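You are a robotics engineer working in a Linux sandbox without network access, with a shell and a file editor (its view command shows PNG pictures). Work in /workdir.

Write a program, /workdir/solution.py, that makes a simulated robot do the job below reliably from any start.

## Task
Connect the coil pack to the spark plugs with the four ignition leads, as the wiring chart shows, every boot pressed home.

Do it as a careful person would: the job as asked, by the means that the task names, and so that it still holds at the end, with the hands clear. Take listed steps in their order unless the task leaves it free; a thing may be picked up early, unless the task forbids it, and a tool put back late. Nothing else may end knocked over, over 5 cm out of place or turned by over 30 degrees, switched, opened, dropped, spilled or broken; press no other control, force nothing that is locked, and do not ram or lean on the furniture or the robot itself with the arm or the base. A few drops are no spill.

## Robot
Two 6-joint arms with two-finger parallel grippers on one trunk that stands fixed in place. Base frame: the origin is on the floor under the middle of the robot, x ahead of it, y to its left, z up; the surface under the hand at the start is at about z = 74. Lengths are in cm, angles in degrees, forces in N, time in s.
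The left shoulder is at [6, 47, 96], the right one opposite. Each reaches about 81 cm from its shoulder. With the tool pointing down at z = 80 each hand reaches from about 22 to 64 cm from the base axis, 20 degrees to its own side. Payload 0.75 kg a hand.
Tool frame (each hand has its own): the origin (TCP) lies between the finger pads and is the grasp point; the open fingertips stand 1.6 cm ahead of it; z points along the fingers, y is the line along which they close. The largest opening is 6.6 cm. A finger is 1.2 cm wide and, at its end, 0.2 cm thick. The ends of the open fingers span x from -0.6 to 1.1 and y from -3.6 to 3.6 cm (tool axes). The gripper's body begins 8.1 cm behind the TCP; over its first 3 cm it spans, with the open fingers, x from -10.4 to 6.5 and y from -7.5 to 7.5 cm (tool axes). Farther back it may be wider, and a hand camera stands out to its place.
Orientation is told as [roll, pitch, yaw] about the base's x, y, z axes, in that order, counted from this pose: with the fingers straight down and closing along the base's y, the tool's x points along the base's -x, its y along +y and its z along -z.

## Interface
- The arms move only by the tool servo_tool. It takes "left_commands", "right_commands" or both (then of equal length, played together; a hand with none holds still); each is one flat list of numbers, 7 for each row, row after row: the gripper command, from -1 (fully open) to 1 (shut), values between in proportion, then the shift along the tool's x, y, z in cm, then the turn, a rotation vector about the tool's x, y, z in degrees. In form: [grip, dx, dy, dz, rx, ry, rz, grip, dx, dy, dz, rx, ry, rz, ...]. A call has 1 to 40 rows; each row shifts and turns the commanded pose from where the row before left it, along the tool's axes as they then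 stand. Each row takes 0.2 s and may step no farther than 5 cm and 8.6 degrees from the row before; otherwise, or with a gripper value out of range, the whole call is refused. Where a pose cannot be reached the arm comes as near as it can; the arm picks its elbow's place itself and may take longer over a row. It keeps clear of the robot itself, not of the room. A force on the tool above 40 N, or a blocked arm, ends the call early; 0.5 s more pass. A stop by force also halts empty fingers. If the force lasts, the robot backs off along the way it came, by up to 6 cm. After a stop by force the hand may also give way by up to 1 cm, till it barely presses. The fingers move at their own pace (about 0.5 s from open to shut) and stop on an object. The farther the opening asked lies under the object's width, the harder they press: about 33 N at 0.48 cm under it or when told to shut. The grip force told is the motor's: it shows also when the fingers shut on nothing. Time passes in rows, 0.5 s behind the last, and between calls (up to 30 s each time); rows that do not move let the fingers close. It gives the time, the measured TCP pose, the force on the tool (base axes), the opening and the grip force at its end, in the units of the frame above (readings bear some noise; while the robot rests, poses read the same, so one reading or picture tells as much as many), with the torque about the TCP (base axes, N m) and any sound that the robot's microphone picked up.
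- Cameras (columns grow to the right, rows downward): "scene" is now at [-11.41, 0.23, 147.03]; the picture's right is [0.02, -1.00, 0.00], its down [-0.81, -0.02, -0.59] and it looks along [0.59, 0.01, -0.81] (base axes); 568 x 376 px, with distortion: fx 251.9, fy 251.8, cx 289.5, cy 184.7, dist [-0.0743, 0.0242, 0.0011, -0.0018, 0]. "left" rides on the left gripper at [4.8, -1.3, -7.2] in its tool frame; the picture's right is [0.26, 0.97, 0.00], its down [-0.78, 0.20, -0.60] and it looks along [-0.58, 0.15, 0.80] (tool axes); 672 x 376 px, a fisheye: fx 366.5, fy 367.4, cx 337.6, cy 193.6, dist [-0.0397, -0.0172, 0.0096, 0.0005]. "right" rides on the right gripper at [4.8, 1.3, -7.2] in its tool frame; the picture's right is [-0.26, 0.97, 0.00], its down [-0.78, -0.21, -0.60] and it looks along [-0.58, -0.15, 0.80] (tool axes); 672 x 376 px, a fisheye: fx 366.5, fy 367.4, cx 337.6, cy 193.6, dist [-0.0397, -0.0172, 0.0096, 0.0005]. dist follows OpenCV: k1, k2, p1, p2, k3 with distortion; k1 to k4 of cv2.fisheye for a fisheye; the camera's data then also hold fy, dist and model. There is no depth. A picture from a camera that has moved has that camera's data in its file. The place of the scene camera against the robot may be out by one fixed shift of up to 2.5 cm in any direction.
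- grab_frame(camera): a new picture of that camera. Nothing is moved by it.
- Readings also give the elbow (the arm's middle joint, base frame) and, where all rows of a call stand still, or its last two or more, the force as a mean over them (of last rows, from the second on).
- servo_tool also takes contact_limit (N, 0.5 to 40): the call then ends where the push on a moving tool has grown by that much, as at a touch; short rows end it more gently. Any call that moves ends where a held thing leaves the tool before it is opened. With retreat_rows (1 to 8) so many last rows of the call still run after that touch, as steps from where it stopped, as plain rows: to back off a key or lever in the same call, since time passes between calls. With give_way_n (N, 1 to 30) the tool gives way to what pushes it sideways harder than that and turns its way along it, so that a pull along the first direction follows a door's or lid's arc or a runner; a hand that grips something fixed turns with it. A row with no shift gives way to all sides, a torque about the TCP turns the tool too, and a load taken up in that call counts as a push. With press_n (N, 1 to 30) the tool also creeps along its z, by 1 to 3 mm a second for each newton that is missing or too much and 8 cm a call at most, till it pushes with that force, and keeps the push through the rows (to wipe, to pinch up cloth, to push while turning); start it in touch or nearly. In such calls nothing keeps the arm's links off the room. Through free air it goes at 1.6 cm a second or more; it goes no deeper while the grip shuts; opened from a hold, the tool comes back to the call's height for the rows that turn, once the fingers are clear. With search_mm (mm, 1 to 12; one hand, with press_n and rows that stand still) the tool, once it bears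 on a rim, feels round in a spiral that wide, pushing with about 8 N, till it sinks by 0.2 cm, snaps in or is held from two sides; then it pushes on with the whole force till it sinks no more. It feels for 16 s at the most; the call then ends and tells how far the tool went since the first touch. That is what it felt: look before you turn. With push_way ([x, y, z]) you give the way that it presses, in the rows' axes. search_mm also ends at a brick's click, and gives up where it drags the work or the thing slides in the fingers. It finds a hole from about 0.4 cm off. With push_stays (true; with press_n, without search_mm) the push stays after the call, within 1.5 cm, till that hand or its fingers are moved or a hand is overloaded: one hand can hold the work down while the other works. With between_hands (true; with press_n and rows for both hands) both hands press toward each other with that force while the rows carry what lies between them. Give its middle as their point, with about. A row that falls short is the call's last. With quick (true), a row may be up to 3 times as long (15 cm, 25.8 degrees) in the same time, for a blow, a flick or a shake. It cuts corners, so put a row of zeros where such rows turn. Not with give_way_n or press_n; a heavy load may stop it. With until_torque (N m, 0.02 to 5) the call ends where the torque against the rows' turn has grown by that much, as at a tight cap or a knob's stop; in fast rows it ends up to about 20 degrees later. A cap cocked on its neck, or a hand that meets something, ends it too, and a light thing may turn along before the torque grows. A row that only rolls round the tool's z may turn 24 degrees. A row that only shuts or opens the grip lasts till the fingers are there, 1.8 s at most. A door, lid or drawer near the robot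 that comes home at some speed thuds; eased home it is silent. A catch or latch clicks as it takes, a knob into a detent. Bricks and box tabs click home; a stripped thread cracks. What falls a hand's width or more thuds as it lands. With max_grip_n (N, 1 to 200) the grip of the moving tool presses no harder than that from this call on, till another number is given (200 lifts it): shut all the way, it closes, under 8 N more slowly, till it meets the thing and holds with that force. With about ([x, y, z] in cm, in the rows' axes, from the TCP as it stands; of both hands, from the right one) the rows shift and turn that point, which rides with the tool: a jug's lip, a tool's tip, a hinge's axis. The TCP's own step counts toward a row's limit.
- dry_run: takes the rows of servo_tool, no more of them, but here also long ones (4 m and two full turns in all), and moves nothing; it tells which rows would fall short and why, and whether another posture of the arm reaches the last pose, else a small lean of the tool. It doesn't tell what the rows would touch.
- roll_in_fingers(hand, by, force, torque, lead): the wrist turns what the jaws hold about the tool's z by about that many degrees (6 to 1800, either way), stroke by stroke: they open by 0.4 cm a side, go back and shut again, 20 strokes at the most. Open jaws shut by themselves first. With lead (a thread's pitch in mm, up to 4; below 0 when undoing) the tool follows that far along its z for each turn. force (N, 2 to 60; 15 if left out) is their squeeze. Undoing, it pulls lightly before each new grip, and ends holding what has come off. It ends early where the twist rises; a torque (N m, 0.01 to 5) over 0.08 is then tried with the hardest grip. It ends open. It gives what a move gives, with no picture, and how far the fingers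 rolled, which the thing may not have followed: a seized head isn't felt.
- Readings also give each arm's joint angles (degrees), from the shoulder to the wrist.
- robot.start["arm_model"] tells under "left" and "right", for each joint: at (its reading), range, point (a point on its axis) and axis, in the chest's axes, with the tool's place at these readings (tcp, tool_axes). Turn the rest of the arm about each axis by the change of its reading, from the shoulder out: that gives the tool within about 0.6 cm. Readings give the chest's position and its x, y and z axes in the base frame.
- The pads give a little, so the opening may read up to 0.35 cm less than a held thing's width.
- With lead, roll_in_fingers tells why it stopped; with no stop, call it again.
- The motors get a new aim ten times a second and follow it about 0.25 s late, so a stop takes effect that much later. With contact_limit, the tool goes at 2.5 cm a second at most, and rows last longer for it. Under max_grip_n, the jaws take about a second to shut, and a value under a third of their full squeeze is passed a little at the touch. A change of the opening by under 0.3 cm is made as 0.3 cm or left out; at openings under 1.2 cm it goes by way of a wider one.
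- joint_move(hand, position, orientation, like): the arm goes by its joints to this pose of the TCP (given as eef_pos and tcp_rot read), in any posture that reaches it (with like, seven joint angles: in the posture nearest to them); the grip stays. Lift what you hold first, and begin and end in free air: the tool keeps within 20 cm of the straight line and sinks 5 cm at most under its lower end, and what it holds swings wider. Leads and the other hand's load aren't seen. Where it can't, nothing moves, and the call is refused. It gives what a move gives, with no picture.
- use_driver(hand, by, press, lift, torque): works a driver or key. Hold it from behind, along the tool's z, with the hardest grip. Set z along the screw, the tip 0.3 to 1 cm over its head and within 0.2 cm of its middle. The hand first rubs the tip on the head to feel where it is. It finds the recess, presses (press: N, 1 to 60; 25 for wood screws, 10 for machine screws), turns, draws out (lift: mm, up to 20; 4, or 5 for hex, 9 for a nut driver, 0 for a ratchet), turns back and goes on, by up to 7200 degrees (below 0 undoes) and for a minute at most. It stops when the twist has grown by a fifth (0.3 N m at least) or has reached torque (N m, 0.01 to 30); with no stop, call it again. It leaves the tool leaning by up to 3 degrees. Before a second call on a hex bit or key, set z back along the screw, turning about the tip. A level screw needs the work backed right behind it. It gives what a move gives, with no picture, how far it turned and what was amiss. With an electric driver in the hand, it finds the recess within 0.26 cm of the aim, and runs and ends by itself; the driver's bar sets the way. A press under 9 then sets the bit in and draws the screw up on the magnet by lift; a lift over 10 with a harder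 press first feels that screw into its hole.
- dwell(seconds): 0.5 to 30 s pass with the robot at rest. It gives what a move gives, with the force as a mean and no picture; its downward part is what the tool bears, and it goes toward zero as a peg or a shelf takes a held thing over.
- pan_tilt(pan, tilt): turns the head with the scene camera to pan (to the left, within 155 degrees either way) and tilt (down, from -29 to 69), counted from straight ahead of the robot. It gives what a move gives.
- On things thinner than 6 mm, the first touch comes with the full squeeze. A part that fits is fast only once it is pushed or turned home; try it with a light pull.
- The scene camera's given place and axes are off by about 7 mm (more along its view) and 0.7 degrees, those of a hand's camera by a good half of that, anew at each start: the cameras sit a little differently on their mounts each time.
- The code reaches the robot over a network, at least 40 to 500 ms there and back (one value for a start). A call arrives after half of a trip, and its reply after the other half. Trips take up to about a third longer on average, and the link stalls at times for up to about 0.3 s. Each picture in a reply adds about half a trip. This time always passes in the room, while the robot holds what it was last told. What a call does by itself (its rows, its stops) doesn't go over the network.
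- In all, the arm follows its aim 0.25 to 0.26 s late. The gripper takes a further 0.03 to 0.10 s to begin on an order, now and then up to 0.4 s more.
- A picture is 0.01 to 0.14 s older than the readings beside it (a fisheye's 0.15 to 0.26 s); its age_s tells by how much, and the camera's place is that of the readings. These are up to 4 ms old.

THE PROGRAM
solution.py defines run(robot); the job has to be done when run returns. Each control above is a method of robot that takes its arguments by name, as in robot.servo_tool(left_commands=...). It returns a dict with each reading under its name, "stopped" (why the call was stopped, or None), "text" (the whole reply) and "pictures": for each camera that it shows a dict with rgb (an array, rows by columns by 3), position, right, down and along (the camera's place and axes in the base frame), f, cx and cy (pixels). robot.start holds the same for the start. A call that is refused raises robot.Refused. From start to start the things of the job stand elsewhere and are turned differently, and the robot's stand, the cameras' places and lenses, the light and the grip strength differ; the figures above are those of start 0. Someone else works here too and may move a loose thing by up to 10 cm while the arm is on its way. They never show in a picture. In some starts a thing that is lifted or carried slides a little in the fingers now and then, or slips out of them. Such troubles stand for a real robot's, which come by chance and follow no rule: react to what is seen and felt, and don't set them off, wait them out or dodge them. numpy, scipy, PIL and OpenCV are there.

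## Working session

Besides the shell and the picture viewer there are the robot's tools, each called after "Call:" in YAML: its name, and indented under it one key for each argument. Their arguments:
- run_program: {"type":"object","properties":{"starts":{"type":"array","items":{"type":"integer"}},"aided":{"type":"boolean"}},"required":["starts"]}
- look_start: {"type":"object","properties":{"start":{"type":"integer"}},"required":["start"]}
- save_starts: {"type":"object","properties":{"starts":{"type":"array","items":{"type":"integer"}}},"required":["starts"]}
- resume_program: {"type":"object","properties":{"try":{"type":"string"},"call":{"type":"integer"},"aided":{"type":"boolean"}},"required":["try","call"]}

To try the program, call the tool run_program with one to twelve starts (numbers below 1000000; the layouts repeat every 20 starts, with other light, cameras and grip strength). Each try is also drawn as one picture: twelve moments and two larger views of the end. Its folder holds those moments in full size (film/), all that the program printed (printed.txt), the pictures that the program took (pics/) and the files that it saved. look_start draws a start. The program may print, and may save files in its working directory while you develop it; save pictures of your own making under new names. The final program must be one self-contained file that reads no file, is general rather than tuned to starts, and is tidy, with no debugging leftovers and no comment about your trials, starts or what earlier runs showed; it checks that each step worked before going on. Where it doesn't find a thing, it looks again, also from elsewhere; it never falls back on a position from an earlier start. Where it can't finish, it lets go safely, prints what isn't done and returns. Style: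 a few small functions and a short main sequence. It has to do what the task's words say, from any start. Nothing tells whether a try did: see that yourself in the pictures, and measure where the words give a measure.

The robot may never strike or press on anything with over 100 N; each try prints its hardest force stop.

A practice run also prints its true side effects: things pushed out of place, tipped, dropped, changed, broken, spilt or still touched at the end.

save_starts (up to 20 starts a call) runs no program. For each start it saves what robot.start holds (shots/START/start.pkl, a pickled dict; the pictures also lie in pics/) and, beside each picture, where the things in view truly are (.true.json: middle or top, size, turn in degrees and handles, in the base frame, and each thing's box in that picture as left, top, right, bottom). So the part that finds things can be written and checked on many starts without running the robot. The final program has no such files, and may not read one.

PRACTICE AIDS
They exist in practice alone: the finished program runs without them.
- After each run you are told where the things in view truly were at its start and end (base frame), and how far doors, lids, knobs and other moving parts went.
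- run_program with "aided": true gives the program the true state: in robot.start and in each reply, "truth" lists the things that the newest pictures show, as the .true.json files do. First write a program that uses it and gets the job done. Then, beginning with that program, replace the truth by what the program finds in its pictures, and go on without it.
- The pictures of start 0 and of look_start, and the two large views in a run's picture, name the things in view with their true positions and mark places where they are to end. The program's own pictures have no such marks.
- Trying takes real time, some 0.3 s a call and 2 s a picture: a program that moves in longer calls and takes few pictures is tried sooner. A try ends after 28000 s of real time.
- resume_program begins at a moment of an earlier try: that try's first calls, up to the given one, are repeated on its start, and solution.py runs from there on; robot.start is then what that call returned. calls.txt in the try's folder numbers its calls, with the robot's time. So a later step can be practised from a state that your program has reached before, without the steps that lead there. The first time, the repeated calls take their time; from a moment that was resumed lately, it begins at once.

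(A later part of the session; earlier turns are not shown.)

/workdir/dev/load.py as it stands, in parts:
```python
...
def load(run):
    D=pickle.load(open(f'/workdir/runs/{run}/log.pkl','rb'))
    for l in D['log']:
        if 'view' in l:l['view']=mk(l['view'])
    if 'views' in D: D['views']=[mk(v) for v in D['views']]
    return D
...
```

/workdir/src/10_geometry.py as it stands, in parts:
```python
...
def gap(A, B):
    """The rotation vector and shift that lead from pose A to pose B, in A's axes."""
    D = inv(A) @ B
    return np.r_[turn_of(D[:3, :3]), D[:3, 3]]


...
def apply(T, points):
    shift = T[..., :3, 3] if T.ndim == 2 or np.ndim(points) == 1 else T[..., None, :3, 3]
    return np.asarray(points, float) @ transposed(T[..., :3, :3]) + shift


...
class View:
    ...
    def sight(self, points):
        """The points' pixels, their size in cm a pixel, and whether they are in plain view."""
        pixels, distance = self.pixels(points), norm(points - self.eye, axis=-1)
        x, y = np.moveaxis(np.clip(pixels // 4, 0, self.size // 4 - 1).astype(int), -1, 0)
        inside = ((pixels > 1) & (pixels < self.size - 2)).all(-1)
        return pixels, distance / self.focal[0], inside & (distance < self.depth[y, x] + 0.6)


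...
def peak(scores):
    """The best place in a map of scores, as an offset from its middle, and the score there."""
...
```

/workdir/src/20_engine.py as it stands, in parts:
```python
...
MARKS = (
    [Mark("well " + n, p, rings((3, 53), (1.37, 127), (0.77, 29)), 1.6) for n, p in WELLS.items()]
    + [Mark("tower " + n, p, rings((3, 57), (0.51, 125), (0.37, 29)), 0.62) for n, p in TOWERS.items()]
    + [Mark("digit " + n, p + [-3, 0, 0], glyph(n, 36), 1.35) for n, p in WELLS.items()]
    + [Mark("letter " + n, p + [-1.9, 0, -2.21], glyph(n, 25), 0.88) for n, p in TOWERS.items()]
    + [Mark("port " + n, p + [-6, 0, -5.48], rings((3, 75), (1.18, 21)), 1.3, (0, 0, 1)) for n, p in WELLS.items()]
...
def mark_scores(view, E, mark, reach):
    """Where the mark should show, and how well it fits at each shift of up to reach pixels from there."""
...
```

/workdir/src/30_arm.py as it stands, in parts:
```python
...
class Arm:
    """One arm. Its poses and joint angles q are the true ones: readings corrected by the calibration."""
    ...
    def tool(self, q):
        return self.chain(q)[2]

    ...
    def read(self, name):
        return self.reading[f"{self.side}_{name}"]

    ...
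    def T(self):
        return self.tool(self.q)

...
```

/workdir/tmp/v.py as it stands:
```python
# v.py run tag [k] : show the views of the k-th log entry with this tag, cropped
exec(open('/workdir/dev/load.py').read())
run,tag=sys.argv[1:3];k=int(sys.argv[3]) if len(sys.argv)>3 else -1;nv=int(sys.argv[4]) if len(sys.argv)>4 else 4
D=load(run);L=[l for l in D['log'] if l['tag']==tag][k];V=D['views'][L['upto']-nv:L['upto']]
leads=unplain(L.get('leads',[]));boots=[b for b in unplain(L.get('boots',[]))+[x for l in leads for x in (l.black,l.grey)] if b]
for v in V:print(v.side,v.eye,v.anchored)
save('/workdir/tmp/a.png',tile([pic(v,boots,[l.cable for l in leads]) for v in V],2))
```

View /workdir/runs/024_start8/film.png

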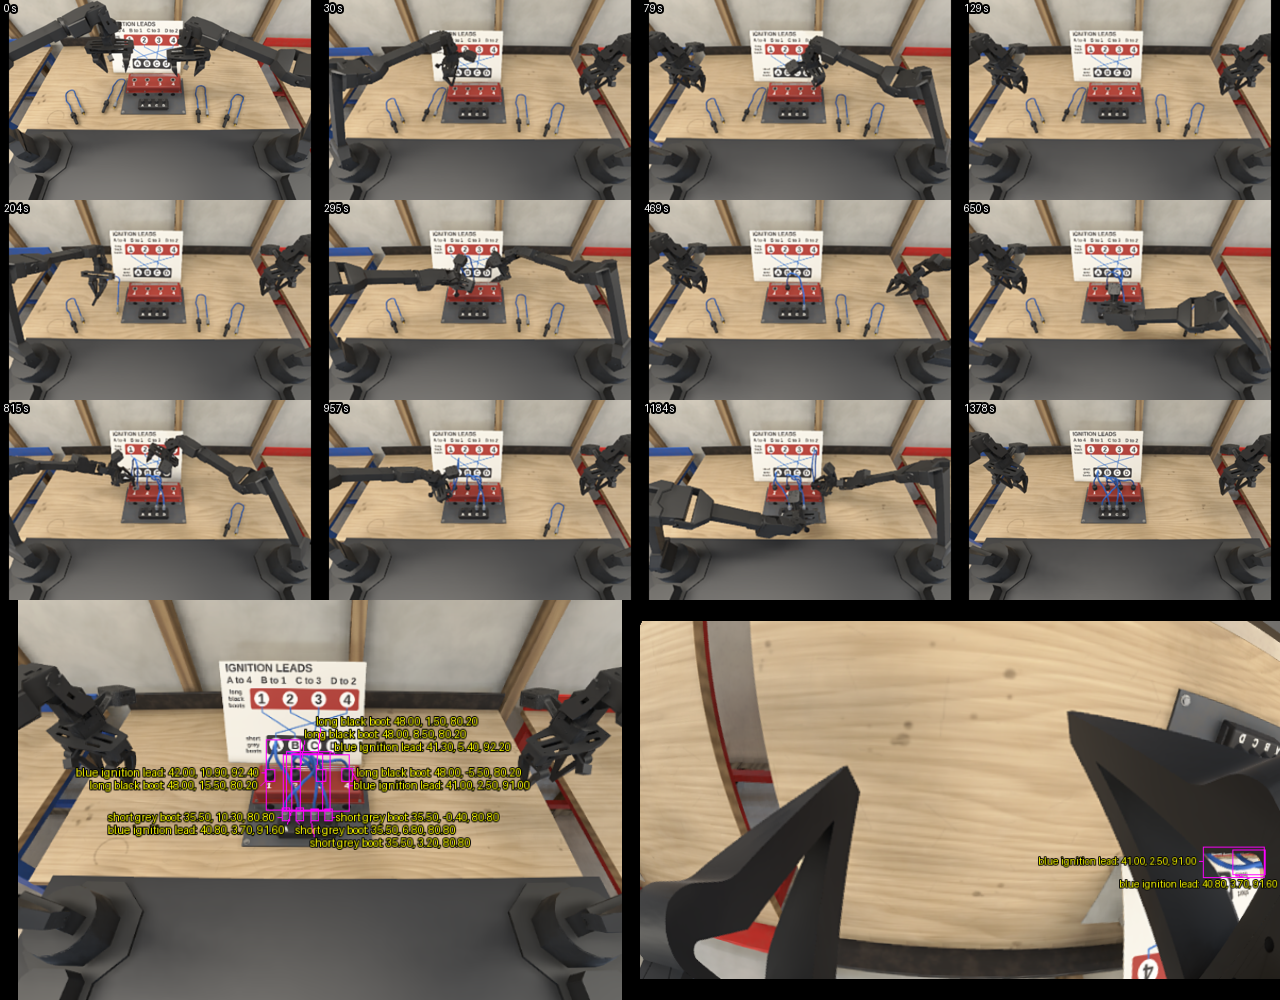

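```bash
cd /workdir; cp -r src old/src2; OMP_NUM_THREADS=1 python tmp/v.py 024_start2 measure -1 6; grep -A12 "#286" runs/024_start2/notes.txt | cut -c1-220 | head -5;  grep -A3 "#376" runs/024_start1/notes.txt | cut -c1-220
```

```text
right [30.33 -4.22 85.88] False
left [51.07  5.54 93.63] False
left [50.41  4.83 98.54] True
right [30.72 -3.79 85.01] False
left [50.98  9.38 91.84] False
left [51.68 10.14 90.85] False
#286 t556 c72  measured 46 [0, 0, 1] [ 0.17 -0.25  0.07] [ 0.01  0.05 -0.01] 0.50 at [-0.45 -0.56  1.45] [ 0.01  0.02 -1.  ] true [-0.36 -0.58  1.74] [-0.03  0.02 -1.  ]
#300 t569 c72  entered False [ 0.08 -0.01 -0.09] [ 0.01 -0.01 -1.  ] [0.4, 5.9, 11.0] true [0.12 0.04 0.04] [-0.04  0.04 -1.  ]
#310 t578 c74  measured 49 [0, 0, 0] [-0.12  0.86 -0.51] [ 0.01 -0.04 -0.01] 0.54 at [0.36 0.5  1.3 ] [-0.03 -0.05 -1.  ] true [-0.01 -0.13  1.24] [-0.05  0.05 -1.  ]
#319 t588 c75 Traceback (most recent call last):
  File "solution.py", line 1484, in run
#376 t699 c95  measured 60 [0, 1, 0] [ 0.02  0.25 -0.04] [ 0.01  0.04 -0.03] 0.51 at [-0.3   0.6   1.52] [-0.05  0.05 -1.  ] true [-0.16  0.53  1.7 ] [-0.05 -0.   -1.  ]
#389 t711 c95  entered True [ 0.23 -0.02 -1.59] [ 0.01 -0.   -1.  ] [-2.2, 0.0, 9.3] true [ 0.    0.13 -1.4 ] [-0.03 -0.   -1.  ]
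#395 t729 c95  pressed False [ 0.43 -0.48 -2.62] [ 0.08 -0.08 -0.99] [11.6, -3.1, 37.1] true [-0.04  0.13 -2.4 ] [-0.02 -0.   -1.  ]
#410 t754 c99  in_hole [ 0.1  -0.02 -2.4 ] [ 0.03 -0.   -1.  ] 0.42
```

View /workdir/tmp/a.png

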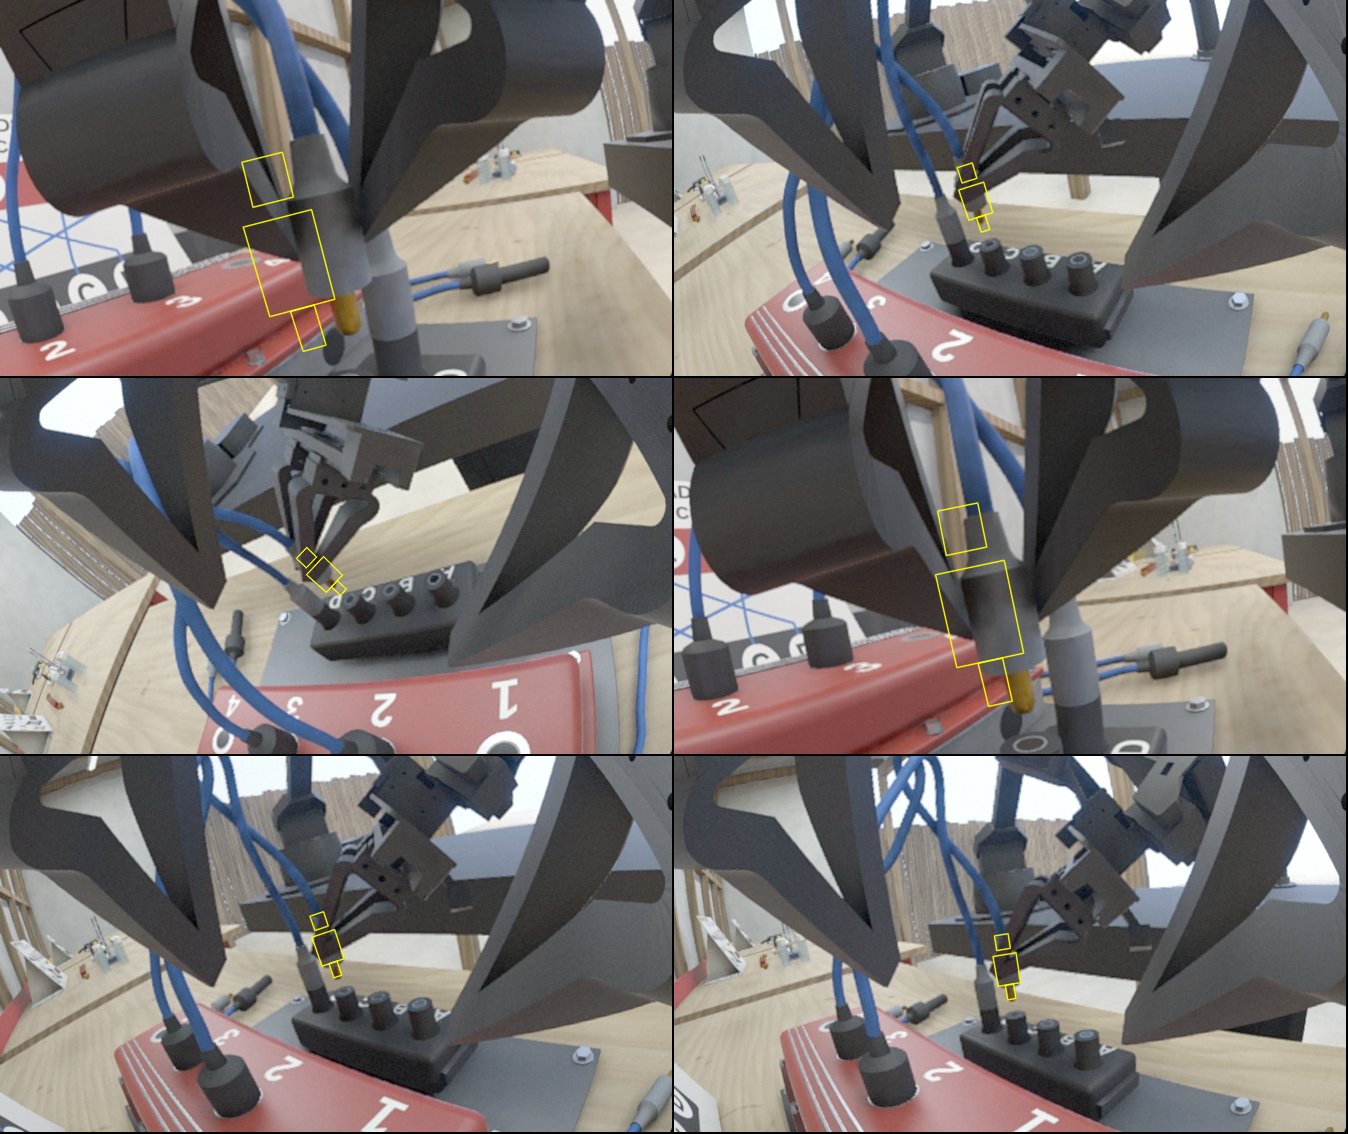

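```bash
cd /workdir; cat > tmp/c6.py <<'E'
exec(open('/workdir/dev/load.py').read())
import collections
S=collections.defaultdict(list);n=0
for run in ('024_start2','024_start1','024_start8'):
    D=load(run);E=D['engine']
    for L in [l for l in D['log'] if l['tag']=='measure']:
        for k,v in enumerate(D['views'][L['upto']-3:L['upto']]):
            out=[]
            for m in MARKS:
                p=apply(E,m.point);d=norm(v.eye-p)
                if not v.sight(apply(E,m.point+[-.2,0,.2]))[2]:continue
                r=mark_scores(v,E,m,int(max(5,.5*v.focal[0]/d)))
                if r:
                    o,s=peak(r[1])
                    if s>.6:out.append(f"{m.name[0]}{m.name[-1]}:{s:.2f}({o[0]*d/v.focal[0]*10:.0f},{o[1]*d/v.focal[0]*10:.0f})")
            if not v.anchored:print(run[-1],L['upto'],k,' '.join(out))
E
OMP_NUM_THREADS=1 python tmp/c6.py
```

```text
2 12 0 
2 22 0 d3:0.95(0,-0)
2 36 0 tA:0.70(0,-0)
2 36 2 d2:0.98(-1,-1)
2 46 0 d2:0.97(-0,0) p4:0.89(-0,0)
2 46 1 tA:0.82(-0,-0) tC:0.85(-0,-0) d2:0.98(-0,-0) d4:0.71(2,-1) lB:0.71(-1,-0) lC:0.78(-1,0)
2 49 0 tC:0.90(-0,0) lD:0.78(-0,0) p4:0.83(-0,0)
2 49 1 tC:0.70(-1,-1) d2:0.96(-1,-1) d3:0.73(-2,-0) lA:0.85(-1,-1) lB:0.73(-1,-0)
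2 49 2 tC:0.68(-1,-1) d2:0.96(-1,-1) lA:0.82(-1,-1) lB:0.70(-1,-0)
1 12 0 
1 22 0 d3:0.95(1,-1) d4:0.94(0,-1)
1 36 0 w1:0.91(0,-1) d1:0.96(-0,-1)
1 46 0 d2:0.97(-0,-1) p4:0.93(-0,-1)
1 60 0 
1 60 2 w1:0.72(-0,-1) d2:0.70(0,-1) d4:0.96(0,-1)
8 12 0 w1:0.98(0,0) d1:0.98(0,-0)
8 22 0 p4:0.92(-0,-0)
8 36 0 w1:0.67(1,-1) d1:0.95(-0,-1)
8 36 2 
8 46 0 
8 60 0 
8 70 2 tB:0.77(0,0)
8 84 0 d1:0.94(-0,-1)
8 84 1 w4:0.96(1,-1) d4:0.97(1,-1)
8 94 0 lD:0.96(-0,-0) p3:0.93(-0,0)
```

```bash
cd /workdir; cat > tmp/c7.py <<'E'
exec(open('/workdir/dev/load.py').read())
class R: pass
for run in sys.argv[1:]:
    D=load(run);r=R();r.start=D['start'];arms={s:Arm(r,s) for s in ('left','right')}
    prev=None
    for s in D['sent']:
        a=arms[s['side']];T=a.tool(s['read'])
        if 'press_n' in s['options']:
            if prev is not None and 'press_n' not in prev['options']:T0=a.tool(prev['read']);print(run,s['side'],s['read'].round())
            d=gap(T0,T)
            print('  ',s['n'],s['options']['press_n'],'rot(tool)',d[:3].round(1),'shift',(T[:3,3]-T0[:3,3]),'F',s['F'],s['w'])
        prev=s
E
OMP_NUM_THREADS=1 python tmp/c7.py 024_start1
```

```text
024_start1 left [  54.   48.   78. -108.   30.  125.]
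   111 7 rot(tool) [-0.1 -0.7 -0.3] shift [ 0.05 -0.   -0.04] F [-4.8, 4.8, 8.0] 2.43
   112 14 rot(tool) [-0.1 -2.6 -0.3] shift [ 0.06  0.01 -0.14] F [-7.4, 8.4, 15.6] 2.43
   113 20 rot(tool) [-0.  -4.1 -0.7] shift [ 0.09  0.07 -0.31] F [-0.6, 2.3, 17.8] 2.43
   114 25 rot(tool) [ 0.  -5.7 -1.2] shift [ 0.08  0.13 -1.25] F [-7.1, 8.2, 26.8] 2.43
   115 28 rot(tool) [ 0.3 -6.6 -1.4] shift [ 0.    0.25 -3.32] F [1.5, 3.8, 27.5] 2.43
024_start1 right [ 64.  33. 107. -81.  45. 125.]
   179 7 rot(tool) [ 0.1 -0.2  0.2] shift [-0.01 -0.02 -0.1 ] F [-4.4, -5.8, 10.4] 1.56
   180 14 rot(tool) [ 0.3 -0.6  0.8] shift [ 0.05 -0.04 -0.27] F [-2.8, -3.8, 13.9] 1.56
   181 20 rot(tool) [ 0.3 -1.4  1.4] shift [ 0.06 -0.09 -0.41] F [-1.8, -1.7, 18.0] 1.52
   182 25 rot(tool) [ 0.1 -2.3  1.9] shift [ 0.02 -0.13 -0.74] F [-3.3, -6.7, 27.8] 1.52
024_start1 right [  29.   38.   88.   72.   32. -100.]
   249 7 rot(tool) [-0.1 -0.3  0.2] shift [ 0.06 -0.03 -0.14] F [-1.8, -1.5, 10.0] 2.43
   250 14 rot(tool) [-0.1 -1.   0. ] shift [ 0.09  0.08 -0.82] F [-5.6, -4.3, 14.8] 2.43
   251 20 rot(tool) [-0.2 -2.1 -0.3] shift [ 0.07  0.07 -0.99] F [-5.6, -5.2, 20.8] 2.43
   252 25 rot(tool) [ 0.2 -3.5 -0.6] shift [ 0.05  0.07 -1.17] F [-4.6, -3.6, 25.5] 2.43
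   253 28 rot(tool) [ 0.5 -3.7 -0.8] shift [-0.06 -0.02 -3.12] F [1.9, 3.7, 19.0] 2.43
024_start1 right [ 66.  51.  68. -49.  77. 108.]
   315 7 rot(tool) [ 0.  -0.  -0.1] shift [ 0. -0.  0.] F [-1.0, -7.1, 9.1] 1.56
   316 14 rot(tool) [ 0.2 -0.5 -0.1] shift [ 0.    0.02 -0.04] F [-4.9, -8.4, 15.9] 1.56
   317 20 rot(tool) [ 0.1 -0.9  0.3] shift [ 0.    0.02 -0.1 ] F [-5.1, -7.0, 21.0] 1.56
   318 25 rot(tool) [ 0.2 -1.2  1.1] shift [-0.04  0.03 -0.2 ] F [-4.5, -5.5, 27.3] 1.56
   319 28 rot(tool) [ 0.2 -1.7  1.7] shift [-0.05 -0.02 -0.36] F [-3.4, -4.7, 30.6] 1.56
   320 30 rot(tool) [ 0.1 -1.9  2.1] shift [-0.07 -0.07 -0.61] F [-4.2, -4.9, 33.1] 1.56
024_start1 left [  54.   45.   86. -100.   47.  132.]
   389 7 rot(tool) [ 0.3  0.3 -0. ] shift [-0.01  0.01 -0.01] F [-2.2, 0.0, 9.3] 2.47
   390 14 rot(tool) [ 0.2  0.5 -0.4] shift [-0.06  0.01 -0.14] F [-4.2, 3.9, 16.2] 2.47
   391 20 rot(tool) [ 0.3  0.2 -0.7] shift [-0.08  0.03 -0.27] F [-6.1, 6.0, 22.1] 2.47
   392 25 rot(tool) [ 0.5 -1.  -1.5] shift [-0.09  0.05 -0.45] F [-3.2, 4.6, 27.0] 2.51
   393 28 rot(tool) [ 0.6 -2.1 -2.2] shift [-0.13  0.05 -0.63] F [-4.9, 7.0, 31.8] 2.51
   394 30 rot(tool) [ 1.  -3.2 -2.9] shift [-0.17  0.08 -0.89] F [2.6, 1.2, 34.2] 2.55
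   395 30 rot(tool) [ 1.4 -4.4 -3.7] shift [-0.26  0.09 -1.12] F [11.6, -3.1, 37.1] 2.58
```

```bash
cd /workdir; OMP_NUM_THREADS=1 python tmp/v.py 024_start1 measure -1 2; cp tmp/a.png tmp/b.png;  OMP_NUM_THREADS=1 python tmp/v.py 024_start1 inspect -1 2; python -c "
import cv2,numpy as np
cv2.imwrite('/workdir/tmp/a.png',np.vstack([cv2.imread('/workdir/tmp/'+n+'.png') for n in 'ba']))"
```

```text
right [ 64.04 -13.45  96.7 ] True
right [ 59.84 -19.88  89.93] False
left [49.91 20.24 93.5 ] True
right [ 58.25 -13.59  99.4 ] False
```

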